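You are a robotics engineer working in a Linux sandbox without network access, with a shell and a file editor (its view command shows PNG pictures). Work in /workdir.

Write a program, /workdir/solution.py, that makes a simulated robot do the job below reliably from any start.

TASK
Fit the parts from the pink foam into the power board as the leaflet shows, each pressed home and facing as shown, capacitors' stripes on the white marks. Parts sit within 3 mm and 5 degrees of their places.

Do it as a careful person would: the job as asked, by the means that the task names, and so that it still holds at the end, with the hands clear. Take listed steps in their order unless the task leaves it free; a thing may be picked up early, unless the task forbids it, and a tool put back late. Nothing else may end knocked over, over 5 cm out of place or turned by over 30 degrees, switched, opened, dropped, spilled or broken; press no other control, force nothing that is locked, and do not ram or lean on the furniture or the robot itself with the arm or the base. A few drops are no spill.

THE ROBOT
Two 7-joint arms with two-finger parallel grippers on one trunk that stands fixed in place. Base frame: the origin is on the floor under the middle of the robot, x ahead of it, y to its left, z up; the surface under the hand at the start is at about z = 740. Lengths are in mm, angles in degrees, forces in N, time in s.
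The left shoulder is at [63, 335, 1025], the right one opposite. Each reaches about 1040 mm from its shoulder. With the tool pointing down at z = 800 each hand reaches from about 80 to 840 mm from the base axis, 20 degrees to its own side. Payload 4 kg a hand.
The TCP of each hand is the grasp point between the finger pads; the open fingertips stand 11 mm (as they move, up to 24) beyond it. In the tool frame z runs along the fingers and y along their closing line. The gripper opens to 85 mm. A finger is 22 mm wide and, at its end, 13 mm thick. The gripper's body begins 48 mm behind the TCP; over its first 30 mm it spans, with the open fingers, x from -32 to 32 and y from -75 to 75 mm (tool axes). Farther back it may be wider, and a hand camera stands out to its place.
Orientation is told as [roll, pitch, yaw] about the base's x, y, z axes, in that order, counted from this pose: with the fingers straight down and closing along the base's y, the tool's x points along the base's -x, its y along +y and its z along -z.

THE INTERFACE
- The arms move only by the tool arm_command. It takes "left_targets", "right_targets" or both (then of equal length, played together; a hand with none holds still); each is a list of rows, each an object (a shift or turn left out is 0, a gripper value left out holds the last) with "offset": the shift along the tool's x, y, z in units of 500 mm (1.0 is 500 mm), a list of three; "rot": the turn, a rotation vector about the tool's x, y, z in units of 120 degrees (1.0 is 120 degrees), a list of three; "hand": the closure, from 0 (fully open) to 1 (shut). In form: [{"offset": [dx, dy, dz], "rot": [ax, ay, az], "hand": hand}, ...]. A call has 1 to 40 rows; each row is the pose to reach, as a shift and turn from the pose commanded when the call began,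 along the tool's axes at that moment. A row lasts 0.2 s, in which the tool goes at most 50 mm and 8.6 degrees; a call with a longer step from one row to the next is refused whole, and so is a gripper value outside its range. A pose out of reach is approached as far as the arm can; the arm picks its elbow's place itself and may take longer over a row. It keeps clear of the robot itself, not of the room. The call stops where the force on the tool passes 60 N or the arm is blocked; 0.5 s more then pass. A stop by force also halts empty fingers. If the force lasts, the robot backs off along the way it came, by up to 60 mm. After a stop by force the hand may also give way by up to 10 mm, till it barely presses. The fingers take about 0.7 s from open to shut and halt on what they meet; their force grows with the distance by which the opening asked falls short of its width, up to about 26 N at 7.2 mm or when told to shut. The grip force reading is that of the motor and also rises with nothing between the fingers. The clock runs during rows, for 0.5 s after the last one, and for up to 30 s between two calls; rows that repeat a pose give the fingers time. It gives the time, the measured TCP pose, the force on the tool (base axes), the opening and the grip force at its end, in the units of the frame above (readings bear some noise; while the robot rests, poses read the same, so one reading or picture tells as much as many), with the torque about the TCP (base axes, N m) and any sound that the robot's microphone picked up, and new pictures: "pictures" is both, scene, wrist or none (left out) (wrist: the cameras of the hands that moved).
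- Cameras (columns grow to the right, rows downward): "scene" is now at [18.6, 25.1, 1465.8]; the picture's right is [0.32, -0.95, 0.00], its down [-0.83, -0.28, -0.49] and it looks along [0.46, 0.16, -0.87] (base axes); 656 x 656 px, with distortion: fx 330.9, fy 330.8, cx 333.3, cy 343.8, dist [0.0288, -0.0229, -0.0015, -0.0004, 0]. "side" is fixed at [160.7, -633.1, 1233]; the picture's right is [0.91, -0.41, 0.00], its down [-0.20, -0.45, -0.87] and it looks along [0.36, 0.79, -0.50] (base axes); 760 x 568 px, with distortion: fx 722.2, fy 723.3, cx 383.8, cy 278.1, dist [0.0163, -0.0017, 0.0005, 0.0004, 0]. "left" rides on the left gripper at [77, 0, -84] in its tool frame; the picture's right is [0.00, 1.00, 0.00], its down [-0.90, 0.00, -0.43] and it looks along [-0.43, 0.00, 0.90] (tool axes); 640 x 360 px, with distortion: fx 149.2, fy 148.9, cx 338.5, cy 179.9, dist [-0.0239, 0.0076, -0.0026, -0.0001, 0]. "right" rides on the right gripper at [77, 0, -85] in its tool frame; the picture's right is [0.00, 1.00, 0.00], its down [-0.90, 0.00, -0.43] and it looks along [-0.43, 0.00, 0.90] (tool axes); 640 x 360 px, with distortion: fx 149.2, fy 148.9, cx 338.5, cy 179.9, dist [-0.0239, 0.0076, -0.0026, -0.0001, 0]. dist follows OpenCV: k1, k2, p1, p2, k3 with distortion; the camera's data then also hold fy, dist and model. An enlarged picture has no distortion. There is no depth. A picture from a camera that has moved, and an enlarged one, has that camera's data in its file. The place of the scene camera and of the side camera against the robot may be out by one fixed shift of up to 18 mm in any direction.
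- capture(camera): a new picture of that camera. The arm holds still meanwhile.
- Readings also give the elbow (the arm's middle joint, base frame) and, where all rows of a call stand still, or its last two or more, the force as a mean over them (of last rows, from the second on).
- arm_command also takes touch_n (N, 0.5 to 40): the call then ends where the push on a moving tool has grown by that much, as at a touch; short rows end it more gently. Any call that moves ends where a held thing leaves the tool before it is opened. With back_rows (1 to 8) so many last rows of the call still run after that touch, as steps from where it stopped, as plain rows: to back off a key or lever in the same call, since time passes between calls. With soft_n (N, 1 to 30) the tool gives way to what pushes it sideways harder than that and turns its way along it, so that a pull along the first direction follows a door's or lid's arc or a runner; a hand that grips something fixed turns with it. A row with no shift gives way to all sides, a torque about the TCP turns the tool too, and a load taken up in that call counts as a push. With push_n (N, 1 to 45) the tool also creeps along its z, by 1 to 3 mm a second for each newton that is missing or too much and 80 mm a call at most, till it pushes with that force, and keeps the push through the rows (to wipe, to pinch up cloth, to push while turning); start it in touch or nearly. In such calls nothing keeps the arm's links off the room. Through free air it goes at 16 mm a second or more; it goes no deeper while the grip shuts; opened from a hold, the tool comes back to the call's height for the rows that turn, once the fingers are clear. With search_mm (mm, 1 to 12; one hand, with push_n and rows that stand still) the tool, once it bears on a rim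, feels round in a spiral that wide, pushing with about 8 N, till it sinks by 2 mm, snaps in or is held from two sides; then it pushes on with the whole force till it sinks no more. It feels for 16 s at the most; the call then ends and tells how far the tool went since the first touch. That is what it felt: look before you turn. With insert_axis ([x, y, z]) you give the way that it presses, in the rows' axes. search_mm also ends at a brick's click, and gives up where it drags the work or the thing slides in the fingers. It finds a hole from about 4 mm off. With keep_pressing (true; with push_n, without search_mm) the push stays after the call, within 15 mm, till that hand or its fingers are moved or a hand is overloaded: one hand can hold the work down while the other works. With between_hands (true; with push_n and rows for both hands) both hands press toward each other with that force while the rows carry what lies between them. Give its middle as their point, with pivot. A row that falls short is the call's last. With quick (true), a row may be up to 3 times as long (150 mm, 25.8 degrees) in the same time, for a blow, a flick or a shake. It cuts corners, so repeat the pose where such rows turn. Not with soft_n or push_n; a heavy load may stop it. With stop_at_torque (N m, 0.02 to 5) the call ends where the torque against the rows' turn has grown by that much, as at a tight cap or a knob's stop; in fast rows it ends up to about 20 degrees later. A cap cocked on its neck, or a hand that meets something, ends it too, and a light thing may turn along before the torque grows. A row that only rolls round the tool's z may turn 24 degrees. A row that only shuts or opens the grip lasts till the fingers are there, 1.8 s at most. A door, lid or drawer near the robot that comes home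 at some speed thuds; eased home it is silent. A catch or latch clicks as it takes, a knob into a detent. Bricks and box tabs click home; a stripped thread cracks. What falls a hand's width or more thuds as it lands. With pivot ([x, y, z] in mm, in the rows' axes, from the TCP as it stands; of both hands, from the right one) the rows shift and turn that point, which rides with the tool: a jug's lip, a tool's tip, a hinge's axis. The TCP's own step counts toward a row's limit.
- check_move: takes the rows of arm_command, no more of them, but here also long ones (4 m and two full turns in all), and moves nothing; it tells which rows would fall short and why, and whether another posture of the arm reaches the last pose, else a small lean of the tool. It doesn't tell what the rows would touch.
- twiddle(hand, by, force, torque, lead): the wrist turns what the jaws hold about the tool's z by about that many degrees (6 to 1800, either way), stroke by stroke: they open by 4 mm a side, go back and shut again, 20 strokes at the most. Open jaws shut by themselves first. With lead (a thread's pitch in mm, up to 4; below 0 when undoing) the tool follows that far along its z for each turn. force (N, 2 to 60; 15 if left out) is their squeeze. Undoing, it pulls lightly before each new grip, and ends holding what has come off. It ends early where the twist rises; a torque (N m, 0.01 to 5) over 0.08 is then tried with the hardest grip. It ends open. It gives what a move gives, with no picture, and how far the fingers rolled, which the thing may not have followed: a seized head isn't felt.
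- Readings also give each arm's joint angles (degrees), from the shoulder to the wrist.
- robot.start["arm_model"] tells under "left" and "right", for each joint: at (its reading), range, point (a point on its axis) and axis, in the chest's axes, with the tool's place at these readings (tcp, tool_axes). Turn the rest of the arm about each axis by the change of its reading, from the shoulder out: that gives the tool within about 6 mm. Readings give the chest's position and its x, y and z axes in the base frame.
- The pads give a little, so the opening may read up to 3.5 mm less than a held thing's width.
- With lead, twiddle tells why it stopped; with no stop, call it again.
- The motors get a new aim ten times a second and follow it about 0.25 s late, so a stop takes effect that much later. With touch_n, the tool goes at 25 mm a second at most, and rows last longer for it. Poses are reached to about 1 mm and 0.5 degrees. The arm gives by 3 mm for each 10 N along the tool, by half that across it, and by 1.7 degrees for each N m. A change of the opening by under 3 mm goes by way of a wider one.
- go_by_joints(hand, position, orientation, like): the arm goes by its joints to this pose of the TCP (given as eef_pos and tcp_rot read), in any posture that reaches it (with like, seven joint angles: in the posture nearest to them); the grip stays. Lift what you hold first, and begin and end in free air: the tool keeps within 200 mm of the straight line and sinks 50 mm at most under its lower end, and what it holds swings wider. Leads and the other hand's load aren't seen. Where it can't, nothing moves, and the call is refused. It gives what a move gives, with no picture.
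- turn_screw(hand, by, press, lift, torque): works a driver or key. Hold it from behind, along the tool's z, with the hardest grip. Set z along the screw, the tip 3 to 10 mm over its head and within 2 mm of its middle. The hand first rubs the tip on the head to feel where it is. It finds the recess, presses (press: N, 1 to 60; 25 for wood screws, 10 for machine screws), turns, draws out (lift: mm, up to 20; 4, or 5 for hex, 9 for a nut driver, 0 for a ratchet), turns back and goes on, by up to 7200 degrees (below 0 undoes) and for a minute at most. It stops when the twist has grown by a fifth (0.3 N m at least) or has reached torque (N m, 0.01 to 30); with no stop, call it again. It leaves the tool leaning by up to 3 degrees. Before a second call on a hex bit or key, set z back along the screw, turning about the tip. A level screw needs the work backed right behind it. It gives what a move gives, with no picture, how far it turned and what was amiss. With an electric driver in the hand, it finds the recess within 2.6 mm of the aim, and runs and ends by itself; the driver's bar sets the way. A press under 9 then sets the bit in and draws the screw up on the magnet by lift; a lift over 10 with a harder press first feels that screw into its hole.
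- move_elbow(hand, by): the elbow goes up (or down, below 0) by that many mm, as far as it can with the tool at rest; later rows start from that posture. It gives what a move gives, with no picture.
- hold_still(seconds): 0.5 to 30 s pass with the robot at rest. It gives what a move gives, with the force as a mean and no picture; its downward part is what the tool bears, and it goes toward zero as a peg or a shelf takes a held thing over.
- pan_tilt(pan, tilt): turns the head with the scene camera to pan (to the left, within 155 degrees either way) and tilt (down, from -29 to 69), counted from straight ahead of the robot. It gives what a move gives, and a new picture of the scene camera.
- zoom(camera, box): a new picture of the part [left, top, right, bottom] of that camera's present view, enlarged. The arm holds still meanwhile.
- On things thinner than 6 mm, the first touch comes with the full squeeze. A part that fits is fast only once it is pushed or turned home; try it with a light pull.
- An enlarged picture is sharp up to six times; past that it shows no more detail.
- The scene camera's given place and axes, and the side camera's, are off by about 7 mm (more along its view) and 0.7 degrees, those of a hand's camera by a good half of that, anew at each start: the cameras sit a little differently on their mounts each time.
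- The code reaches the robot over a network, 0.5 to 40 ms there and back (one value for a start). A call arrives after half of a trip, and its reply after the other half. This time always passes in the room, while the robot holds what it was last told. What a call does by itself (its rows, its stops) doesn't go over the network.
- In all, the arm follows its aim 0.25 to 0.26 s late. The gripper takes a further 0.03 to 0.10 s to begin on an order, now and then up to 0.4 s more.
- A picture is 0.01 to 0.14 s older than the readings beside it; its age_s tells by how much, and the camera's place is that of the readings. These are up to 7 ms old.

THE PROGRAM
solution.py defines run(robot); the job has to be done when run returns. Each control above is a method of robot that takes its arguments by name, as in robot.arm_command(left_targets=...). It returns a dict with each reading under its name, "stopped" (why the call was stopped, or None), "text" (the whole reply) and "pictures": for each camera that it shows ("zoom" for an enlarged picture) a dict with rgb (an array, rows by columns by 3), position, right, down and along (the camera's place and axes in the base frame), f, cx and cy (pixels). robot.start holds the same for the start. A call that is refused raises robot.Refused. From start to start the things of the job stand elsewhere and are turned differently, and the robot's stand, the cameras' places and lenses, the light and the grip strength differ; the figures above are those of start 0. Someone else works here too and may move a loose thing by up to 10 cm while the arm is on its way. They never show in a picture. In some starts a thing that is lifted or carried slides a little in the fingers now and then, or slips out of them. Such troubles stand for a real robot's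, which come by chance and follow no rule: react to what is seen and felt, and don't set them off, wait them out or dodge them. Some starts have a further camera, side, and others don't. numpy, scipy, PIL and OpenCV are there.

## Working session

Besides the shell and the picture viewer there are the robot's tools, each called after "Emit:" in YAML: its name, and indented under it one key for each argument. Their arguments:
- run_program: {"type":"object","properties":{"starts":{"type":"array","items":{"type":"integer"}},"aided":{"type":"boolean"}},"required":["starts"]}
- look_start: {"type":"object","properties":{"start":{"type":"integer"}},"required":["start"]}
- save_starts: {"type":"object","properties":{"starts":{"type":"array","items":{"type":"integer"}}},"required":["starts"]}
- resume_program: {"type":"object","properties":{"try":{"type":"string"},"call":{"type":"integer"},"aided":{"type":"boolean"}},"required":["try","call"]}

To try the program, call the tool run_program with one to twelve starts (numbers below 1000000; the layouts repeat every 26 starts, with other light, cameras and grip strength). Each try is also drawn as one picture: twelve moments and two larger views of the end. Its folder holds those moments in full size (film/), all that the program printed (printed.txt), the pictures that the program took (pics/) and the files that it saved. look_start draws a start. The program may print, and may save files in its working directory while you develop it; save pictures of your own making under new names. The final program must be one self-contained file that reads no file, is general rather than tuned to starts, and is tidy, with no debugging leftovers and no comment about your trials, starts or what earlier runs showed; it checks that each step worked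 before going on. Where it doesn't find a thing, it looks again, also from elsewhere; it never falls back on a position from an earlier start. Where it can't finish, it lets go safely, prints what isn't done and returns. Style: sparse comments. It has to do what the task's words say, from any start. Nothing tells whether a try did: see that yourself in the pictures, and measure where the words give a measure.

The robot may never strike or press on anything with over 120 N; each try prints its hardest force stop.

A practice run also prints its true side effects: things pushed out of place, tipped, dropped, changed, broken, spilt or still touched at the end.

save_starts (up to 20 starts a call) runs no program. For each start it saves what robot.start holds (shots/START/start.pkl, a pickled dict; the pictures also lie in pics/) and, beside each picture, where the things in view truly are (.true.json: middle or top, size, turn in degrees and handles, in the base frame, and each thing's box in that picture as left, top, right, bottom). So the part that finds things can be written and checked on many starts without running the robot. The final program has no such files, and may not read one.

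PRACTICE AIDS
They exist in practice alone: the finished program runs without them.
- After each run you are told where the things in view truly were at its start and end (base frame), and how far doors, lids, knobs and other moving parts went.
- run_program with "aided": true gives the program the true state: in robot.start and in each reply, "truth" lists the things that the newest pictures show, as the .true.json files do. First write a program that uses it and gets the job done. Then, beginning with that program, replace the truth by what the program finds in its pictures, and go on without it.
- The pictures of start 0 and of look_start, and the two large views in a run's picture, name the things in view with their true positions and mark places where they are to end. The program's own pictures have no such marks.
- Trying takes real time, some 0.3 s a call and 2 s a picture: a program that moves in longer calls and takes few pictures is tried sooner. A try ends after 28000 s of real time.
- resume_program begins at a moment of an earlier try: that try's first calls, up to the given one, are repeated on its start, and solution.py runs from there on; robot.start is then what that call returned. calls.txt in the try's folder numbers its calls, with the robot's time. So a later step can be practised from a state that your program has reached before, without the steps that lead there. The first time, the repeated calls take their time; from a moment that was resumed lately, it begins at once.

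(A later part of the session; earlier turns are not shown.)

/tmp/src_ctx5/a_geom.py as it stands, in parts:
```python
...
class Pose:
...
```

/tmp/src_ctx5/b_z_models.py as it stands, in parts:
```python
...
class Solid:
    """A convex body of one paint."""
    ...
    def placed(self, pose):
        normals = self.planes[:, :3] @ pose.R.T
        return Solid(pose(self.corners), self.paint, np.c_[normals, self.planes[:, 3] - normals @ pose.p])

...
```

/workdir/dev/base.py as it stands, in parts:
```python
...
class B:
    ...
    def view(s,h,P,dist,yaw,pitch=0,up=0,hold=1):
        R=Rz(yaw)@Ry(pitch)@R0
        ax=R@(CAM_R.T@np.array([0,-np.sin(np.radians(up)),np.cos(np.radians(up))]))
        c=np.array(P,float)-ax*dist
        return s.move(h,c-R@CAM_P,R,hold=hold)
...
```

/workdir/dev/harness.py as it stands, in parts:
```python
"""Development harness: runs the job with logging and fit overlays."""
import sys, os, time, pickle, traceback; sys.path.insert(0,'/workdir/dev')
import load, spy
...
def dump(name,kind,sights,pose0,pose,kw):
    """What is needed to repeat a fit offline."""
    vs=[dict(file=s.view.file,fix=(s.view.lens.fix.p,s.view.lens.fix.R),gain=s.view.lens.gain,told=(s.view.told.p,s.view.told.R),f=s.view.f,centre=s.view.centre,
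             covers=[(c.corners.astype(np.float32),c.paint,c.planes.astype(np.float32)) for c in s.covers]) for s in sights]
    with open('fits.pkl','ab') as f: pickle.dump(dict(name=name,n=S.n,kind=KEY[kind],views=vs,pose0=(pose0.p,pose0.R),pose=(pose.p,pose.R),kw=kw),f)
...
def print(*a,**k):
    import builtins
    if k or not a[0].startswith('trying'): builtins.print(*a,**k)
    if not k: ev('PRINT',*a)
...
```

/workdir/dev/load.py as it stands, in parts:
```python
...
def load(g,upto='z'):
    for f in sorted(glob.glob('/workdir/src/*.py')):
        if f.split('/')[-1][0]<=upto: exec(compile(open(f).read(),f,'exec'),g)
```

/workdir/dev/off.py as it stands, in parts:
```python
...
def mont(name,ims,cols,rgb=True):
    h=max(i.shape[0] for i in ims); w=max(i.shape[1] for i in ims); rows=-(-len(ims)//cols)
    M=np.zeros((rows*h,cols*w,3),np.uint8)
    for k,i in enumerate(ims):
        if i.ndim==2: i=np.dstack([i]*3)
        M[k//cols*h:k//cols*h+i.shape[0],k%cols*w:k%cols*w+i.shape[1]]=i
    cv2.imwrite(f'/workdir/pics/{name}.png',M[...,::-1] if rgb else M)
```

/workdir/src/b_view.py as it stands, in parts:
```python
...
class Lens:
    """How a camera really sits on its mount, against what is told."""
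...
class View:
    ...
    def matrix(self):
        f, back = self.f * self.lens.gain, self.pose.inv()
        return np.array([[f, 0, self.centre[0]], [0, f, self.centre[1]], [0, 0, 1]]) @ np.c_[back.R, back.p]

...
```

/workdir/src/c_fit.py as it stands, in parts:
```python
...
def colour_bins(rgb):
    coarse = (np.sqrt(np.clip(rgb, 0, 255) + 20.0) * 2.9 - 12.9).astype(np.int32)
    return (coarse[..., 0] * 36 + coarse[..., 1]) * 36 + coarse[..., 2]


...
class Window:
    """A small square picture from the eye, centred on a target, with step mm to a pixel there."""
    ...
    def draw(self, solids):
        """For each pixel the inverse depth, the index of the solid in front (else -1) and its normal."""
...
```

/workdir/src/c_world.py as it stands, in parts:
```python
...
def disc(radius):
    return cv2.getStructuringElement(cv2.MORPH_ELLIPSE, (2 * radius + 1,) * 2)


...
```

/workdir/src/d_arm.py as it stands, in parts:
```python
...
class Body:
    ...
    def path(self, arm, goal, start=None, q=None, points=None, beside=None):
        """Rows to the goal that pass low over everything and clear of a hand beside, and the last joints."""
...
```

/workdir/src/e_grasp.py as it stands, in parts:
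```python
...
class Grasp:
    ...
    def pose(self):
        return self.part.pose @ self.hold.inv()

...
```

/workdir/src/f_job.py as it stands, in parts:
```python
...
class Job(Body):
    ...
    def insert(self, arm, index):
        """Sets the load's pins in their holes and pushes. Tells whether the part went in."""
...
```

```bash
cd /workdir; ls runs | tail -15; cat dev/story.py dev/lg dev/spy.py; grep -h "TROUBLE" runs/016_start*/events.txt | sed 's/^#[0-9]* //' | sort | uniq -c | sort -rn
```

```text
014_start10
014_start2
015_start9
016_start1
016_start10
016_start13
016_start15
016_start16
016_start19
016_start2
016_start20
016_start21
016_start22
016_start24
016_start9
import sys,re,glob
# story.py run [starts]: one line per attempt
run=sys.argv[1]
for d in sorted(glob.glob(f'/workdir/runs/{run}_start*'),key=lambda d:int(d.split('start')[-1])):
    s=d.split('start')[-1]
    if sys.argv[2:] and s not in sys.argv[2:]: continue
    out=[]; cur=''
    for l in open(d+'/events.txt'):
        m=re.match(r'#(\d+) +(.*)',l)
        if not m: out.append(l.rstrip()[:150]); continue
        n,t=m.groups()
        if t.startswith('plan'): w=t.split(); cur+=f' {w[1]}:'+(w[2][0]+w[3][0].upper()+w[5] if len(w)>3 else 'NONE')
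        elif t.startswith('insert'): cur+=' in' if 'True' in t[:12] else ' MISS'
        elif t.startswith('stock'): cur+=f' [stock{t.split()[1]}]'
        elif t.startswith('TROUBLE'): cur+=f'\n    #{n} !'+t[11:].replace('Trouble ','')[:95]+'\n      '
        elif t.startswith('creep shove'): cur+=' shove'
        elif t.startswith('end'): cur+=' | '+t
        elif t.startswith('CRASH'): cur+='\n'+t
    print('==',s,re.sub(r'\n +\n','\n',cur)); 
    if out: print('\n'.join(out[-8:]))
#!/bin/bash
# lg run from to [width]
awk -v a=$2 -v b=$3 '/^#/{n=substr($1,2)+0} n>=a&&n<=b' /workdir/runs/$1/log.txt | grep -v ' zoom t=' | sed 's/ rt=[0-9]*//; s/arm_ //; s/  */ /g; s/\[ /[/g; s/, / /g' | cut -c1-${4:-230}
"""Development wrapper: logs every call."""
import pickle, time, numpy as np
SKIP=('left_','right_','chest','head','clock','left joints','right joints','left pose','right pose')
class Spy:
    def __init__(s,robot):
        s.r=robot; s.start=robot.start; s.Refused=robot.Refused; s.n=0; s.zooms=0; s.clock=0; s.last=''; s.tag=None; s.f=open('log.txt','a'); s.t0=time.time(); s.truth=robot.start.get('truth')
        with open('start.pkl','wb') as f: pickle.dump(robot.start,f)
    def log(s,*a): print(*a,file=s.f,flush=True)
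    def __getattr__(s,name):
        fn=getattr(s.r,name)
        def call(**kw):
            try: r=fn(**kw)
            except s.Refused as e:
                s.log('REFUSED',name,e); raise
            s.n+=1; s.truth=r.get('truth',s.truth); s.clock=r.get('clock',s.clock); s.zooms+=name=='zoom'
            rec={k:v for k,v in r.items() if k not in('pictures','text')}
            rec['pics']={c:{k:v for k,v in p.items() if k!='rgb'} for c,p in r['pictures'].items()}
            rec.update(n=s.n,name=name,kw={k:v for k,v in kw.items() if not k.endswith('targets')},tag=s.tag)
            with open('recs.pkl','ab') as f: pickle.dump(rec,f)
            ex=[l[:110] for l in r['text'].split('\n') if not l.startswith(SKIP)]
            o=''
            for h in('left','right'):
                if h+'_targets' in kw or kw.get('hand')==h:
                    o+=f" {h[0].upper()}{len(kw.get(h+'_targets',[]))} {r[h+'_eef_pos']} {r[h+'_tcp_rot']} F{r.get(h+'_mean force',r[h+'_ft_force'])} w{r[h+'_width']} q{np.round(r[h+'_joint angles']).astype(int)}"
            if name=='zoom': ex=[kw['camera'],s.zooms]
            if 'push_n' in kw: s.last=' '.join(ex)[:170]
            s.log(f"#{s.n} {name[:4]} t={r.get('clock','')} rt={time.time()-s.t0:.0f}",o,{k:v for k,v in kw.items() if k.endswith(('_n','_mm'))} or '',*ex)
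            return r
        return call
     30 TROUBLE in put_down Trouble the left arm was held up: None
     14 TROUBLE in inspect Lost the mains capacitor is not where it was seen
     10 TROUBLE in measure Trouble the mains capacitor was not recognised in the hand
      9 TROUBLE in pick Trouble the mains capacitor has moved
      9 TROUBLE in meeting Trouble there is no way to hand the mains connector over
      6 TROUBLE in meeting Trouble there is no way to hand the mains capacitor over
      5 TROUBLE in inspect Trouble the mains capacitor is out of reach
      5 TROUBLE in hand_over Trouble the left arm was held up: None
      4 TROUBLE in shove Trouble the mains connector can be neither gripped nor pushed
      4 TROUBLE in meeting Trouble there is no way to hand the output connector over
      4 TROUBLE in fetch Lost no mains capacitor was found
      3 TROUBLE in shove Trouble the film capacitor can be neither gripped nor pushed
      3 TROUBLE in meeting Trouble there is no way to hand the blue capacitor over
      3 TROUBLE in hand_over Trouble the taking hand did not close on the green capacitor as planned
      2 TROUBLE in put_down Trouble the right arm was held up: None
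      1 TROUBLE in shove Trouble the rectifier can be neither gripped nor pushed
      1 TROUBLE in search_again Trouble the right arm was held up: None
      1 TROUBLE in search_again Trouble the left arm was held up: None
      1 TROUBLE in press Trouble the mains capacitor does not sit as it should
      1 TROUBLE in present Trouble the right arm was held up: stopped in row 9 (left hand): the held thing left the tool; the commanded pose is now the measured one
      1 TROUBLE in present Trouble the left arm was held up: None
      1 TROUBLE in pick Trouble the right arm was held up: None
      1 TROUBLE in pick Trouble the fingers did not close on the mains connector as planned
      1 TROUBLE in pick Lost a part slipped out of the fingers
      1 TROUBLE in measure Trouble the relay was not recognised in the hand
      1 TROUBLE in measure Trouble the mains connector was not recognised in the hand
      1 TROUBLE in measure Trouble the green capacitor was not recognised in the hand
      1 TROUBLE in measure Trouble the blue capacitor was not recognised in the hand
      1 TROUBLE in let_go Trouble the left arm was held up: None
      1 TROUBLE in let_go Lost a part slipped out of the fingers
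      1 TROUBLE in insert Trouble there is no way to seat the green capacitor
      1 TROUBLE in insert Trouble there is no way to seat the blue capacitor
      1 TROUBLE in insert Trouble the left arm was held up: None
      1 TROUBLE in insert Lost the holes for the mains connector are not where they were seen
      1 TROUBLE in hand_over Trouble the taking hand met something beside the mains capacitor
      1 TROUBLE in hand_over Trouble the mains capacitor sits badly in the hand
      1 TROUBLE in hand_over Lost a part slipped out of the fingers
```

```bash
cd /workdir; python3 dev/story.py 016 16 22 24 19 2 | cut -c1-220; for x in "16 460 470" "22 322 329" "24 698 704" "19 488 495" "2 444 450" "13 175 181"; do set -- $x; echo "--- $x"; dev/lg 016_start$1 $2 $3 260; done
```

```text
== 2  [stock19] AC:mR3.2 AC:gR1.6 in DC:gR2.5 in C4:NONE C1:mL3.2 C1:mL3.4 C4:NONE
    #229 !shove the film capacitor can be neither gripped nor pushed
       C4:NONE
    #237 !shove the film capacitor can be neither gripped nor pushed
       C4:NONE
    #245 !shove the film capacitor can be neither gripped nor pushed
       [stock17] C4:gR3.7 in CX:gR1.5 in CX:gR1.6 in BD:fL0.0
    #448 !pick the right arm was held up: None
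       BD:fL0.0 in RY:gR1.1 in C3:gR2.6
    #574 !insert there is no way to seat the blue capacitor
       C3:gR1.1 in C3:gR1.1
    #670 !measure the blue capacitor was not recognised in the hand
       C3:gR1.8 in C2:gR0.8
    #756 !measure the green capacitor was not recognised in the hand
       [stock10] C2:gR0.9
    #833 !hand_over the taking hand did not close on the green capacitor as planned
       C2:gR0.5
    #876 !hand_over the taking hand did not close on the green capacitor as planned
       | end clock 1220.8 real 1950 cpu 171
== 16  [stock19] AC:gR1.6 in DC:mR6.2 DC:gR1.7 in C4:mR4.8 C4:gR1.6 in CX:gR2.2 in CX:NONE LF:mL3.4 LF:mL3.4 CX:NONE shove shove CX:mL6.3 CX:gR1.4
    #428 !hand_over the mains capacitor sits badly in the hand
       CX:gR1.4
    #467 !hand_over the left arm was held up: None
       CX:gR1.4
    #496 !hand_over the left arm was held up: None
       [stock15] CX:gR1.4
    #565 !hand_over the left arm was held up: None
       CX:gR1.5
    #601 !measure the mains capacitor was not recognised in the hand
       CX:gR1.6
    #634 !hand_over the left arm was held up: None
    #671 !search_again the left arm was held up: None
       [stock15] CX:gR1.5
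    #733 !measure the mains capacitor was not recognised in the hand
       CX:gR1.5
    #772 !hand_over the taking hand met something beside the mains capacitor
       [stock15] | end clock 1101.1 real 1737 cpu 137
== 19  [stock19] AC:mR3.7 AC:gR1.6 in DC:gR1.5 in C4:gR1.5 in CX:gR1.2
    #269 !measure the mains capacitor was not recognised in the hand
       CX:mL3.4 CX:gR1.4
    #330 !measure the mains capacitor was not recognised in the hand
       CX:gR1.2 in CX:gR1.2 in BD:gR1.5 MISS
    #493 !present the left arm was held up: None
       BD:NONE
    #508 !shove the rectifier can be neither gripped nor pushed
       BD:gR2.1
    #533 !hand_over Lost a part slipped out of the fingers
       [stock14] BD:gR2.8 in RY:gR1.0 in C3:gR0.8 in C3:mL4.3 C3:gR1.1
    #781 !meeting there is no way to hand the blue capacitor over
       C3:gR1.5
    #804 !meeting there is no way to hand the blue capacitor over
       C3:gR1.5
    #829 !meeting there is no way to hand the blue capacitor over
       [stock11] C3:gR1.3 MISS in C2:mL5.9 C2:gR0.7
    #1006 !insert there is no way to seat the green capacitor
       | end clock 1464.8 real 2291 cpu 246
== 22  [stock19] AC:mL3.1 AC:gR1.7 in DC:gR1.6 in C4:gR1.7 in CX:gR1.3
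    #266 !measure the mains capacitor was not recognised in the hand
       CX:gR1.5
    #298 !measure the mains capacitor was not recognised in the hand
       CX:gR1.6
    #327 !hand_over the left arm was held up: None
       [stock16] CX:gR1.4
    #409 !measure the mains capacitor was not recognised in the hand
    #430 !inspect Lost the mains capacitor is not where it was seen
       [stock16]
    #476 !inspect Lost the mains capacitor is not where it was seen
       [stock16]
    #522 !inspect Lost the mains capacitor is not where it was seen
       [stock16]
    #565 !inspect Lost the mains capacitor is not where it was seen
       [stock16]
    #610 !inspect Lost the mains capacitor is not where it was seen
       [stock16] | end clock 909.5 real 1601 cpu 195
== 24  [stock19] AC:gR1.6 in DC:gR1.6 in C4:mR4.2 C4:gR1.5 in CX:gR1.2 in
    #293 !inspect Lost the mains capacitor is not where it was seen
       [stock15]
    #334 !inspect Lost the mains capacitor is not where it was seen
       [stock14]
    #371 !fetch Lost no mains capacitor was found
       [stock15] CX:mL3.7 CX:gR1.5 in BD:fL0.0 in RY:gR1.0
    #551 !measure the relay was not recognised in the hand
       RY:gR1.1 in C3:gR1.4 in C3:gR1.1
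    #702 !insert the left arm was held up: None
       C3:gR1.4 in C2:gR2.1 in C2:gR0.4
    #841 !hand_over the taking hand did not close on the green capacitor as planned
       C2:gR0.5 in C2:mL3.3 C2:gR1.0 in LF:fL0.0
    #1006 !present the right arm was held up: stopped in row 9 (left hand): the held thing left the tool; 
    #1008 !let_go Lost a part slipped out of the fingers
    #1009 !let_go the left arm was held up: None
       [stock7] | end clock 1487.2 real 2423 cpu 230
--- 16 460 470
>> fit measure CX score 0.10 margin 0.17 mid [557.3 -120.7 811.5] z [2.2 5.4 8.1] d [0.1 -1.4 -3.3] [-12.2 -0.4 -0.5] cpu 0.2
#461 t=630.3 L2 [570.3 -102.0 847.2] [-32.6 15.0 0.1] F[-0.1 1.2 -0.2] w21.3 q[9 65 -41 59 2 59 147] 
#462 t=631.0 L1 [565.9 -99.1 844.9] [-32.6 15.0 0.1] F[0.5 0.1 -0.6] w21.3 q[8 64 -42 60 2 58 147] 
#463 t=631.8 L1 [565.8 -98.9 844.6] [-32.6 15.0 0.1] F[-0.3 -0.2 -0.5] w21.3 q[8 64 -42 60 2 58 147] 
#464 t=633.1 L4 [565.8 -105.9 838.4] [-32.6 15.0 0.1] F[-0.2 0.1 1.0] w21.3 q[9 65 -41 60 2 58 147] {'touch_n': 5}
>> creep hand_over short 1.7 err [2.3 -0.5 3.7]
#465 t=633.8 L1 [564.5 -105.3 836.8] [-32.8 14.9 0.1] F[0.6 1.6 3.0] w21.6 q[9 65 -42 60 2 57 147] 
#466 t=634.6 L1 [565.3 -104.9 836.6] [-32.9 14.8 0.1] F[0.0 0.2 4.7] w21.6 q[8 65 -42 61 2 57 147] 
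#467 t=635.3 L1 [564.4 -105.0 835.9] [-32.9 14.7 0.2] F[1.7 2.2 5.0] w21.6 q[8 65 -42 61 2 56 147] 
>> TROUBLE in hand_over Trouble the left arm was held up: None
>> PRINT trying again: the left arm was held up: None
#468 t=636.3 L1 [564.5 -103.9 834.8] [-32.6 14.9 0.1] F[2.04 3.44 4.78] w27.5 q[8 65 -42 61 2 57 147] 
#469 t=638.6 L2 [571.8 -80.8 868.2] [-32.4 15.2 -0.2] F[-0.8 0.0 0.0] w27.5 q[6 63 -42 59 2 62 147] {'touch_n': 25}
#470 t=640.9 R1 [569.4 -174.4 852.1] [20.6 -43.3 75.3] F[0.3 0.6 0.0] w22.0 q[-11 54 -8 79 -40 71 -69] {'touch_n': 25}
--- 22 322 329
#322 t=420.4 R1 [437.2 -59.3 780.6] [0.7 6.0 83.2] F[0.0 0.4 -0.7] w32.1 q[47 44 14 97 -8 45 -127] 
#323 t=421.3 R1 [437.1 -58.3 780.8] [0.7 6.0 83.2] F[-0.26 -0.03 0.66] w21.9 q[47 44 14 97 -8 45 -127] 
#324 t=422.2 R2 [437.2 -58.2 790.4] [0.7 6.0 83.2] F[-0.2 -0.6 -0.3] w21.9 q[47 43 14 97 -8 46 -127] 
#325 t=423.0 R1 [436.7 -58.8 815.2] [0.7 6.0 83.2] F[0.2 -0.7 0.2] w21.9 q[48 40 15 96 -8 49 -127] 
>> held right w 21.9 at [-2.5 -0. 21.8] z [-10. 0. -0.]
#326 t=425.7 R8 [461.6 -146.3 822.9] [20.6 -42.8 75.5] F[-0.2 0.0 -0.4] w21.9 q[-17 49 -19 104 -39 51 -63] 
#327 t=429.5 L16 [471.8 -73.0 871.8] [44.9 -15.3 -179.9] F[-0.9 0.2 0.2] w59.6 q[0 51 -36 93 -32 38 -4] 
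>> TROUBLE in hand_over Trouble the left arm was held up: None
>> PRINT trying again: the left arm was held up: None
#328 t=430.4 L1 [471.8 -72.8 871.9] [45.0 -15.3 -179.8] F[-0.09 0.1 -0.17] w65.7 q[0 51 -36 93 -32 38 -4] 
#329 t=432.9 L1 [480.6 -40.8 900.9] [45.0 -15.3 -179.8] F[0.1 0.0 0.4] w65.7 q[-3 48 -35 93 -32 44 -4] {'touch_n': 25}
--- 24 698 704
#698 t=945.6 L1 [349.1 19.8 815.6] [-0.1 1.6 118.0] F[-0.2 0.3 -0.1] w12.9 q[44 33 -3 111 2 35 13] 
#699 t=946.3 L1 [348.9 20.2 816.8] [-0.1 1.6 118.0] F[0.2 -0.6 -0.9] w12.9 q[44 33 -3 110 2 35 13] 
#700 t=947.0 L1 [349.2 19.9 815.7] [-0.1 1.6 118.0] F[0.3 -0.4 -0.1] w12.9 q[44 33 -3 111 2 35 13] 
#701 t=964.1 L3 [349.7 12.8 805.8] [-1.6 2.5 118.2] F[1.09 -0.24 8.24] w12.9 q[47 34 -2 111 4 32 10] {'push_n': 15 'search_mm': 3} the left tool went since the first touch: [0.3 -7.3 -7.3]
#702 t=965.7 L5 [342.6 13.3 846.8] [-0.6 1.6 118.0] F[-0.1 0.2 0.0] w12.9 q[46 30 -3 109 3 40 11] 
>> TROUBLE in insert Trouble the left arm was held up: None
>> PRINT trying again: the left arm was held up: None
#703 t=966.6 R1 [419.1 -273.5 852.0] [20.5 -42.6 75.2] F[-0.13 -0.43 -0.23] w65.6 q[-25 43 -5 107 -37 66 -50] 
#704 t=969.0 R9 [478.1 -560.1 972.3] [-0.1 0.3 75.7] F[0.4 0.1 0.6] w65.6 q[-19 26 15 87 -7 68 -69] 
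--- 19 488 495
#488 t=645.3 L1 [509.7 269.5 809.3] [0.7 -0.6 -169.1] F[-0.4 -0.4 0.2] w26.4 q[26 39 28 104 -27 44 6] 
#489 t=646.0 L1 [509.3 269.5 808.2] [0.7 -0.6 -169.1] F[-0.6 -0.3 -0.2] w26.4 q[26 39 28 104 -27 44 6] 
#490 t=663.1 L3 [509.3 272.4 806.3] [1.2 -0.9 -169.5] F[-0.78 -0.65 7.99] w26.0 q[23 39 26 104 -26 44 6] {'push_n': 15 'search_mm': 3} the left tool went since the first touch: [-0.2 2.9 -0.9]
#491 t=664.6 L5 [510.5 275.0 846.4] [0.6 -0.8 -168.5] F[0.0 -1.2 0.1] w26.0 q[25 35 29 102 -23 49 3] 
>> insert False left part at [5.2 -2.5 46.4] the left tool went since the first touch: [-0.2 2.9 -0.9]
#492 t=668.7 R17 [480.9 -559.3 972.1] [-0.5 0.0 61.3] F[0.06 -0.49 0.18] w60.2 q[-27 26 3 86 -2 67 -89] 
#493 t=671.3 L9 [511.8 -55.1 820.6] [44.5 -14.9 -178.8] F[0.1 -0.4 0.3] w26.0 q[17 53 -2 89 -61 54 19] 
>> TROUBLE in present Trouble the left arm was held up: None
>> PRINT trying again: the left arm was held up: None
#494 t=672.2 R1 [480.9 -559.2 972.0] [-0.5 -0.1 61.4] F[-0.04 0.06 0.06] w66.8 q[-27 26 3 86 -2 67 -88] 
#495 t=675.1 L10 [475.3 -81.4 826.2] [-0.5 34.0 -173.0] F[-0.4 -0.1 -0.1] w26.0 q[94 58 59 97 -32 31 -41] 
--- 2 444 450
#444 t=576.6 R5 [373.3 -29.6 839.1] [0.1 -0.3 83.5] F[0.8 0.9 0.7] w60.1 q[55 32 16 106 -13 43 -128] 
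#446 t=578.1 R4 [439.6 -98.2 834.0] [0.2 -0.3 83.4] F[0.1 -0.1 0.1] w60.1 q[42 34 16 104 -14 44 -115] 
>> fit inspect BD score 0.40 margin 0.01 mid [443.5 -94.8 763.1] z [-0.1 -0.1 10. ] d [0. 0. -0.4] [-179.9 -0.7 2.7] cpu 0.8
>> plan BD fit left cost 0.0 tilt 1 w 6.0/16 at [443.4 -95. 783.6]
#448 t=584.4 R12 [473.0 -565.2 971.0] [0.3 0.3 23.7] F[0.1 0.0 0.1] w60.1 q[-5 29 39 87 -19 70 -110] 
>> TROUBLE in pick Trouble the right arm was held up: None
>> PRINT trying again: the right arm was held up: None
#449 t=585.4 L1 [481.7 561.7 969.4] [-0.1 0.1 -52.7] F[0.06 -0.03 0.06] w66.4 q[-19 27 15 86 -7 68 -92] 
#450 t=586.3 R1 [473.1 -564.7 971.1] [0.2 0.2 23.8] F[0.19 -0.26 -0.06] w66.1 q[-5 29 39 87 -19 70 -110] 
--- 13 175 181
#179 t=243.5 R7 [339.4 -48.0 962.0] [0.5 0.2 -0.1] F[-0.3 0.0 -0.6] w84.8 q[6 26 -55 101 24 64 111] 
>> TROUBLE in search_again Trouble the right arm was held up: None
>> PRINT trying again: the right arm was held up: None
#180 t=244.4 L1 [480.5 560.5 968.6] [0.0 0.0 8.2] F[-0.07 -0.02 -0.05] w12.1 q[-6 29 35 87 -17 69 -144] 
#181 t=245.2 R1 [339.4 -47.8 961.9] [0.5 0.1 -0.1] F[0.1 -0.24 0.11] w84.8 q[6 26 -55 102 24 64 111] 
```

```bash
cd /workdir; ls runs/016_start22; sed -n 325,329p runs/016_start22/calls.txt | cut -c1-400; dev/lg 016_start22 296 321 200 | tail -32; echo; dev/lg 016_start13 172 179 200;  dev/lg 016_start16 667 671 200
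```

```text
calls.txt
events.txt
film
film.png
fit
fits.pkl
lens.pkl
log.txt
pics
plans.pkl
printed.txt
recs.pkl
relief_0058.png
relief_0373.png
relief_0468.png
relief_0511.png
relief_0558.png
relief_0600.png
relief_0646.png
solution.py
start.pkl
stock_0058.jpg
stock_0373.jpg
stock_0468.jpg
stock_0511.jpg
stock_0558.jpg
stock_0600.jpg
stock_0646.jpg
325 423.0 s arm_command
326 425.7 s arm_command
327 429.5 s arm_command
328 430.4 s arm_command
329 432.9 s arm_command
#296 t=391.7 L16 [473.9 -72.8 864.2] [44.7 -15.3 -179.8] F[-0.6 0.9 -0.3] w59.7 q[1 52 -35 93 -33 38 -3] 
>> fit measure CX score 0.08 margin 0.12 mid [459.1 -122.2 814.1] z [1.7 6.9 7. ] d [0.1 -0.5 -0.7] [-1.1 1. 0.3] cpu 0.1
>> TROUBLE in measure Trouble the mains capacitor was not recognised in the hand
>> PRINT trying again: the mains capacitor was not recognised in the hand
#299 t=392.9 L1 [474.2 -72.2 864.0] [44.8 -15.3 -179.7] F[0.09 -0.01 0.33] w65.6 q[1 52 -35 93 -33 38 -3] 
#300 t=395.3 L1 [482.7 -41.3 895.0] [44.8 -15.3 -179.7] F[0.6 -0.2 -0.5] w65.6 q[-3 48 -34 92 -32 44 -4] {'touch_n': 25}
#301 t=397.6 R2 [468.4 -177.1 851.3] [20.6 -43.1 75.1] F[0.0 -0.2 0.0] w21.9 q[-19 46 -17 102 -38 58 -63] {'touch_n': 25}
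#302 t=401.2 L15 [476.0 556.7 974.3] [-0.2 -0.3 -127.4] F[0.3 0.4 0.2] w65.6 q[-28 26 1 86 0 68 -24] 
#303 t=403.5 R7 [436.8 -61.7 824.0] [-0.3 -0.1 83.7] F[-0.1 -1.1 1.3] w21.9 q[43 36 11 102 -10 43 -123] 
#304 t=404.2 R1 [436.7 -61.2 787.2] [-0.3 -0.1 83.6] F[0.7 0.3 -0.7] w21.9 q[42 40 10 103 -11 38 -122] 
#305 t=405.5 R4 [436.8 -61.0 782.0] [-0.2 -0.1 83.7] F[0.2 0.0 1.5] w21.9 q[42 41 10 103 -11 37 -122] {'touch_n': 3} stopped in row 4 (right hand): the force on the tool changed by as much as was aske
>> creep put_down short 6.0 err [0. 0.4 6. ]
#306 t=406.2 R1 [436.7 -61.1 783.0] [-0.3 -0.1 83.7] F[0.5 -0.6 -0.3] w21.9 q[42 41 10 103 -11 37 -122] 
#307 t=407.1 R1 [436.7 -61.1 783.1] [-0.3 -0.1 83.7] F[0.02 0.13 -0.13] w25.9 q[42 41 10 103 -11 37 -122] 
#308 t=408.1 R1 [436.7 -61.1 782.1] [-0.3 -0.1 83.7] F[0.13 0.15 0.11] w36.1 q[42 41 10 103 -11 37 -122] 
#309 t=409.0 R2 [437.1 -61.9 827.8] [-0.3 -0.1 83.7] F[0.3 0.2 0.7] w36.1 q[43 36 12 101 -10 43 -122] 
#310 t=410.5 R4 [519.4 -0.8 837.2] [0.0 0.2 83.7] F[-0.4 0.9 1.2] w59.8 q[42 46 13 78 -11 58 -124] 
#312 t=412.1 R5 [370.3 19.2 837.5] [-0.1 0.1 83.7] F[-1.2 0.6 1.0] w59.8 q[57 36 14 100 -11 46 -135] 
#314 t=413.5 R4 [439.4 -48.5 832.3] [0.0 0.1 83.7] F[-1.0 0.8 -0.2] w59.8 q[44 37 12 99 -10 46 -124] 
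>> fit inspect CX score 0.27 margin 0.07 mid [438.4 -50.2 757.7] z [1.2 9.9 -1. ] d [-0.2 -0.2 -0.1] [1.3 1.5 -179.6] cpu 0.4
>> plan CX give right cost 1.6 tilt 6 w 22.0/32 at [437.7 -58.9 780.6]
#316 t=415.8 R2 [439.5 -54.4 825.6] [0.8 6.0 83.2] F[0.1 0.4 -0.9] w32.1 q[48 40 15 95 -7 52 -128] 
>> fit pick CX score 0.38 d [-0.6 0.4 0.5] [-1.1 -0.8 -1. ]
#318 t=416.6 R1 [438.1 -57.8 794.1] [0.7 6.0 83.2] F[-0.6 -0.1 -0.2] w32.1 q[47 42 14 97 -8 47 -127] 
#319 t=417.4 R1 [437.8 -58.2 793.7] [0.7 6.0 83.2] F[0.2 0.5 -0.5] w32.1 q[47 42 14 97 -8 47 -127] 
#320 t=418.9 R5 [438.1 -59.4 781.4] [0.7 6.0 83.2] F[0.1 0.2 -0.2] w32.1 q[47 44 14 97 -8 45 -127] {'touch_n': 5}
>> creep pick short 0.8 err [0.4 -0.5 0.8]
#321 t=419.6 R1 [438.1 -59.4 781.6] [0.7 6.0 83.2] F[-0.1 -0.3 -0.4] w32.1 q[47 44 14 97 -8 45 -127] 

#174 t=241.3 R5 [338.6 -276.5 958.7] [0.5 0.1 -0.1] F[0.0 1.0 0.3] w84.8 q[-47 10 -64 120 10 56 158] 
#179 t=243.5 R7 [339.4 -48.0 962.0] [0.5 0.2 -0.1] F[-0.3 0.0 -0.6] w84.8 q[6 26 -55 101 24 64 111] 
>> TROUBLE in search_again Trouble the right arm was held up: None
>> PRINT trying again: the right arm was held up: None
#669 t=904.2 R12 [480.1 -557.0 967.5] [0.3 -0.2 -45.5] F[0.5 0.2 0.1] w85.1 q[-53 32 -39 86 21 69 145] 
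#670 move t=905.8 R0 [480.5 -556.5 967.4] [0.3 -0.2 -45.4] F[0.0 0.3 0.5] w85.1 q[-38 27 -14 86 7 67 157] right hand out of reach approached as far as the arm can: row 1
#671 t=909.0 L12 [510.7 78.2 937.4] [-0.2 0.5 -0.2] F[0.6 0.7 -0.6] w85.0 q[13 36 -27 80 16 68 138] 
>> TROUBLE in search_again Trouble the left arm was held up: None
>> PRINT trying again: the left arm was held up: None
```

```bash
cd /workdir; cat dev/t33.py; cat dev/load.py; ls runs/016_start22/pics | head -5; ls runs/016_start22/pics | wc -l; cat dev/sheet.py; ls dev
```

```text
from data2 import *
import collections
acc=collections.defaultdict(list)
for s in S12:
    d,T,L,F,O=setup(s); V=sviews(d,L); B=pickle.load(open(f'/tmp/bench{s}.pkl','rb'))
    parts=[Part(KINDS[k],Pose(p,R)) for k,p,R in B['parts']]
    for p in parts:
        for v in V:
            if not v.shows(p.middle,40) or v.silhouette(v.covers,25)[tuple(v.project(p.middle).astype(int)[::-1])]: continue
            w=Window(v.pose.p,p.middle,p.kind.radius,0.5)
            im=cv2.warpPerspective(v.rgb,v.matrix[:,:3]@w.to_ray,(w.size,)*2,flags=cv2.INTER_LINEAR|cv2.WARP_INVERSE_MAP)
            near,owner,normal=w.draw([x.placed(p.pose) for x in p.kind.solids]+[o.hull for o in parts if o is not p])
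            for k,paint in enumerate(p.kind.paints):
                m=np.isin(owner,[i for i,x in enumerate(p.kind.solids) if x.paint==paint]); m=cv2.erode(m.astype(np.uint8),disc(3))>0
                acc[paint,KEY[p.kind]].append(im[m][::5])
for k,v in sorted(acc.items()):
    v=np.vstack(v).astype(float)
    if len(v)<300: continue
    c=np.array(PAINTS[k[0]][0],float); sh=v@c/(c@c); o=np.argsort(sh); n=len(o)
    print(k,len(v),PAINTS[k[0]][:2],'shade',np.percentile(sh,[3,10,25,50,75,97]).round(2),*[np.median(v[o[int(a*n):int((a+.1)*n)]],0).astype(int) for a in(0.03,.25,.5,.85)])
import glob
def load(g,upto='z'):
    for f in sorted(glob.glob('/workdir/src/*.py')):
        if f.split('/')[-1][0]<=upto: exec(compile(open(f).read(),f,'exec'),g)
000_left.json
000_left.png
000_right.json
000_right.png
000_scene.json
514
import sys,glob,cv2,numpy as np
# sheet.py run pattern from to [width]
d,pat,a,b=sys.argv[1:5]; W=int(sys.argv[5]) if len(sys.argv)>5 else 1600
fs=[f for dd in d.split(',') for f in sorted(glob.glob(f'/workdir/runs/{dd}/fit/*{pat}*.jpg')) if int(a)<=int(f.split('/')[-1][:4])<=int(b)]
rows=[[]]; w=0
for f in fs:
    im=cv2.imread(f)
    if w+im.shape[1]>W: rows.append([]); w=0
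    rows[-1].append(im); w+=im.shape[1]
M=np.vstack([np.pad(np.hstack(r),((0,2),(0,W-sum(i.shape[1] for i in r)),(0,0))) for r in rows[:7]])
cv2.imwrite('/workdir/pics/sheet.png',M); print(len(fs),len(rows))
__pycache__
ba.py
base.py
data.py
data2.py
exp_survey.py
fake.py
harness.py
kin0.py
lg
load.py
off.py
old_d_arm.py
sheet.py
spy.py
story.py
t1.py
t10.py
t11.py
t12.py
t2.py
t20.py
t21.py
t22.py
t23.py
t24.py
t3.py
t30.py
t31.py
t32.py
t33.py
t4.py
t5.py
t6.py
t7.py
t8.py
t9.py
t_cal.py
```

```bash
cd /workdir; ls runs/016_start22/pics | sed -n 6,20p; cat dev/data2.py dev/t31.py | head -60; python3 - <<'E'
import pickle
f=open('/workdir/runs/016_start22/fits.pkl','rb')
for i in range(3):
    d=pickle.load(f); print(d['name'],d['n'],d['kind'],[v['file'] for v in d['views']],d['kw'])
E
```

```text
000_scene.png
000_side.json
000_side.png
003_zoom.json
003_zoom.png
004_zoom.json
004_zoom.png
005_zoom.json
005_zoom.png
006_zoom.json
006_zoom.png
009_zoom.json
009_zoom.png
010_zoom.json
010_zoom.png
from data import *
def rpose(r,s): return Pose(r[s+'_eef_pos'],Rotation.from_euler('xyz',r[s+'_tcp_rot'],degrees=True).as_matrix()@TOOL_DOWN)
def cviews(d,tag,L):
    R=recs(d); last=None; st={}
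    for r in R:
        if r.get('left_eef_pos') is not None: last=r
        st[r['n']]=last
    V=views(d,tag,L)
    for v in V:
        r=st[v.rec['n']]; v.covers=[s.placed(rpose(r,h)) for h in('left','right') for s in hand_solids(r[h+'_width'])]
    return V
def sviews(d,L):
    V=cviews(d,'survey',L); P=pics(d,'survey'); out=[]
    for k in range(0,len(V),4):
        v=View(stitch(P[k:k+4]),V[k].lens,V[k].covers); v.cam=V[k].cam; out.append(v)
    return out
def mosaic(V,g,z):
    acc=np.zeros(g.shape+(3,)); w=np.zeros(g.shape)
    for v in V:
        f=v.flatten(v.rgb.astype(np.float32),g,z); m=v.flatten((~v.silhouette(v.covers,5)).astype(np.float32),g,z)>.99
        ww=m*np.exp(-np.linalg.norm(g.points(740)-v.pose.p,axis=-1)/8); acc+=f*ww[...,None]; w+=ww
    return (acc/np.maximum(w,1e-99)[...,None]).astype(np.uint8)
def up(im): return np.rot90(im,1)[:,::-1].copy()
KEY={k:n for n,k in KINDS.items()}
def bench(s):
    d,T,L,F,O=setup(s); V=sviews(d,L); C=cviews(d,'calright',L); D=cviews(d,'calleft',L)
    foam,size=find_face(V,pinkish,F[2]); board,bs=find_face(V,orange,O[2])
    b=Bench(); b.foam,b.foam_size=foam,size; b.set_board(board); b.place_board(D,180); b.bs=bs; b.rect=board
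    return b,V,T
from fake import *
job=layout(13); b=job.bench
p=[p for p in b.loose if KEY[p.kind]=='AC'][0]
print(p.middle,p.pose.R, b.foam.inv()(p.middle), b.foam_size)
for m,st in sorted(shoves(b,p),key=lambda o:-o[0])[:8]: print('%.1f'%m,st.p-p.middle,st.R[:,1].round(2))
job.prepare(1); job.inspect(p,job.right); job.shove(p); print(p.middle)
for m,st in sorted(shoves(b,p),key=lambda o:-o[0])[:8]: print('%.1f'%m,st.p-p.middle,st.R[:,1].round(2))
inspect 64 AC [37, 38, 39] {'turns_over': True}
pick 68 AC [40] {'bands': (1.4, 0.8)}
inspect 90 AC [41, 42, 43] {'turns_over': True}
```

```bash
cd /workdir; cat > dev/fits.py <<'E'
"""Loads the fits of earlier runs."""
import sys,os,glob,pickle,time; sys.path.insert(0,'/workdir/dev')
import load; load.load(globals())
np.set_printoptions(precision=1,suppress=True,linewidth=200)
KEY={k:n for n,k in KINDS.items()}
def many(path):
    out=[]
    if os.path.exists(path):
        with open(path,'rb') as f:
            while True:
                try: out.append(pickle.load(f))
                except EOFError: break
    return out
_z={}
def zooms(d):
    if d not in _z: _z[d]=sorted(glob.glob(d+'/pics/*_zoom.png'),key=lambda p:int(os.path.basename(p).split('_')[0]))
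    return _z[d]
def mkview(d,v):
    rgb=cv2.imread(zooms(d)[v['file']-1])[...,::-1].copy(); L=Lens(); L.fix,L.gain=Pose(*v['fix']),v['gain']
    R=v['told'][1]
    return View(dict(rgb=rgb,right=R[:,0],down=R[:,1],along=R[:,2],position=v['told'][0],f=v['f'],cx=v['centre'][0],cy=v['centre'][1]),L,[Solid(c,p,pl.astype(float)) for c,p,pl in v['covers']])
def fits(pat,names=None,kinds=None):
    for d in sorted(glob.glob('/workdir/runs/'+pat)):
        for f in many(d+'/fits.pkl'):
            if (not names or f['name'] in names) and (not kinds or f['kind'] in kinds):
                f['d']=d; f['pose']=Pose(*f['pose']); f['pose0']=Pose(*f['pose0']); f['K']=KINDS[f['kind']]; f['tag']=d.split('/')[-1].replace('_start','/')+'#%d'%f['n']
                yield f
def vs(f): return [mkview(f['d'],v) for v in f['views']]
def ov(view,kind,pose,label,size=200,lines=True):
    reach=kind.radius*1.25+4
    w=Window(view.pose.p,pose(kind.middle),reach,reach/(size//2)*0.9999)
    im=cv2.warpPerspective(view.rgb,view.matrix[:,:3]@w.to_ray,(w.size,)*2,flags=cv2.INTER_CUBIC|cv2.WARP_INVERSE_MAP)
    near,owner,normal=w.draw([s.placed(pose) for s in kind.solids])
    e=np.zeros(near.shape,bool)
    for a,b in((np.s_[1:],np.s_[:-1]),(np.s_[:,1:],np.s_[:,:-1])):
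        e[a]|=(owner[a]!=owner[b])|((owner[a]>=0)&((normal[a]*normal[b]).sum(-1)<0.8))
    if lines: im[e]=(im[e]*0.5+np.array([255,0,255])*0.5).astype(np.uint8)
    cv2.putText(im,label,(2,12),0,0.4,(0,0,0),3); cv2.putText(im,label,(2,12),0,0.4,(255,255,255),1)
    return im[:size,:size]
def sheet(ims,W=1600,name='sheet'):
    rows=[[]]; w=0
    for im in ims:
        if w+im.shape[1]>W: rows.append([]); w=0
        rows[-1].append(im); w+=im.shape[1]
    M=np.vstack([np.pad(np.hstack(r),((0,2),(0,W-sum(i.shape[1] for i in r)),(0,0))) for r in rows])
    cv2.imwrite(f'/workdir/pics/{name}.png',M[...,::-1])
E
cat > dev/t34.py <<'E'
from fits import *
import collections
acc=collections.defaultdict(list)
for f in fits('016_*',('inspect','measure','press')):
    kind=f['K']
    for v in vs(f):
        w=Window(v.pose.p,f['pose'](kind.middle),kind.radius,0.4)
        im=cv2.warpPerspective(v.rgb,v.matrix[:,:3]@w.to_ray,(w.size,)*2,flags=cv2.INTER_LINEAR|cv2.WARP_INVERSE_MAP)
        near,owner,normal=w.draw([x.placed(f['pose']) for x in kind.solids]+[c for c in v.covers if c.paint!='ground'])
        for k,paint in enumerate(kind.paints):
            m=np.isin(owner,[i for i,x in enumerate(kind.solids) if x.paint==paint]); m=cv2.erode(m.astype(np.uint8),disc(3))>0
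            if m.sum()>20:
                px=im[m]; acc[paint,f['kind']].append((f['tag'],f['name'],px[RANDOM.integers(0,len(px),60)]))
pickle.dump(dict(acc),open('/tmp/paintpx.pkl','wb'))
for k,v in sorted(acc.items()):
    px=np.vstack([x[2] for x in v]); d=DENSITY[k[0]][colour_bins(px)]
    print(k,len(v),'dens pct',np.log10(np.percentile(d,[5,10,25,50,75])+1e-7))
E
cd dev; time OMP_NUM_THREADS=1 python3 t34.py
```

```text
('beige', 'DC') 104 dens pct [-7.  -4.  -3.3 -2.9 -2.8]
('black', 'BD') 36 dens pct [-4.2 -3.5 -2.9 -2.4 -2.3]
('black', 'LF') 6 dens pct [-2.4 -2.3 -2.3 -2.2 -2.2]
('blue', 'C3') 107 dens pct [-7.  -7.  -5.3 -3.3 -2.9]
('brown', 'C1') 6 dens pct [-5.9 -5.  -3.3 -2.6 -2.3]
('copper', 'LF') 6 dens pct [-3.7 -3.3 -2.8 -2.5 -2.4]
('cyan', 'RY') 29 dens pct [-7.  -7.  -5.3 -3.4 -2.7]
('green', 'C2') 78 dens pct [-7.  -7.  -6.3 -4.  -3.3]
('metal', 'C1') 5 dens pct [-3.4 -3.3 -3.  -2.8 -2.7]
('metal', 'C2') 29 dens pct [-4.2 -3.9 -3.6 -3.  -2.8]
('metal', 'C3') 44 dens pct [-3.7 -3.6 -3.5 -2.9 -2.7]
('red', 'C4') 143 dens pct [-7.  -7.  -4.9 -3.4 -2.7]
('white', 'AC') 168 dens pct [-6.8 -3.8 -3.3 -3.  -2.8]
('white', 'C1') 6 dens pct [-3.1 -3.  -2.9 -2.8 -2.8]
('white', 'C2') 26 dens pct [-5.3 -4.3 -3.1 -2.9 -2.9]
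('white', 'C3') 21 dens pct [-7.  -3.5 -3.3 -3.1 -2.9]
('yellow', 'CX') 854 dens pct [-7.  -7.  -5.8 -4.1 -3.4]
real	0m30.435s
user	0m27.806s
sys	0m0.924s
```

```bash
cd /workdir; cat > dev/t35.py <<'E'
from fits import *
acc=pickle.load(open('/tmp/paintpx.pkl','rb'))
rows=[]
for k,v in sorted(acc.items()):
    if len(v)<20 or k[0] in('metal',) or (k[0]=='white' and k[1]!='AC'): continue
    px=np.vstack([x[2] for x in v]).astype(float); d=DENSITY[k[0]][colour_bins(px)]
    # plots: main channel vs the others
    order=np.argsort(PAINTS[k[0]][0])[::-1]; ims=[]
    for a,b in((order[0],order[1]),(order[1],order[2])):
        im=np.full((256,256,3),128,np.uint8)
        for p,dd in list(zip(px,d))[::max(len(px)//6000,1)]: im[255-int(p[b]),int(p[a])]=(0,0,0) if dd>1e-4 else (255,0,0)
        cv2.putText(im,'%s %s-%s'%(k[0],'RGB'[a],'RGB'[b]),(2,14),0,.5,(255,255,255)); ims.append(im)
    rows.append(np.hstack(ims+[np.zeros((256,8,3),np.uint8)]))
    bad=px[d<1e-5]
    if len(bad)>50:
        c,l,cen=cv2.kmeans(bad.astype(np.float32),5,None,(3,20,1),3,cv2.KMEANS_PP_CENTERS)
        print(k,PAINTS[k[0]][0],'bad %.2f'%(len(bad)/len(px)),[(cen[i].astype(int).tolist(),int(100*(l==i).mean())) for i in np.argsort(cen.sum(1))])
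sheet(rows,1560)
E
cd dev; python3 t35.py
```

```text
('beige', 'DC') (240, 222, 160) bad 0.07 [([13, 9, 4], 22), ([24, 19, 9], 29), ([36, 28, 15], 44), ([174, 168, 161], 1), ([224, 217, 210], 1)]
('black', 'BD') (52, 50, 48) bad 0.04 [([99, 93, 81], 24), ([116, 109, 95], 20), ([140, 132, 115], 27), ([170, 165, 148], 15), ([216, 211, 192], 11)]
('blue', 'C3') (40, 65, 175) bad 0.27 [([19, 14, 20], 15), ([50, 42, 59], 38), ([71, 63, 90], 20), ([81, 94, 148], 21), ([142, 150, 188], 4)]
('cyan', 'RY') (40, 150, 190) bad 0.27 [([26, 33, 38], 15), ([44, 57, 67], 33), ([56, 86, 95], 22), ([77, 122, 133], 23), ([112, 162, 171], 5)]
('green', 'C2') (45, 140, 70) bad 0.33 [([39, 37, 30], 23), ([68, 78, 53], 36), ([81, 106, 82], 28), ([126, 137, 119], 9), ([179, 189, 176], 2)]
('red', 'C4') (205, 50, 42) bad 0.23 [([49, 24, 24], 4), ([105, 57, 54], 19), ([150, 69, 64], 31), ([194, 95, 88], 27), ([214, 125, 121], 16)]
('white', 'AC') (235, 230, 220) bad 0.06 [([16, 14, 10], 13), ([23, 20, 17], 19), ([30, 26, 21], 21), ([37, 32, 26], 24), ([47, 36, 28], 20)]
('yellow', 'CX') (235, 195, 35) bad 0.33 [([37, 36, 33], 11), ([93, 76, 52], 24), ([145, 110, 51], 16), ([189, 139, 111], 12), ([230, 208, 92], 34)]
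```

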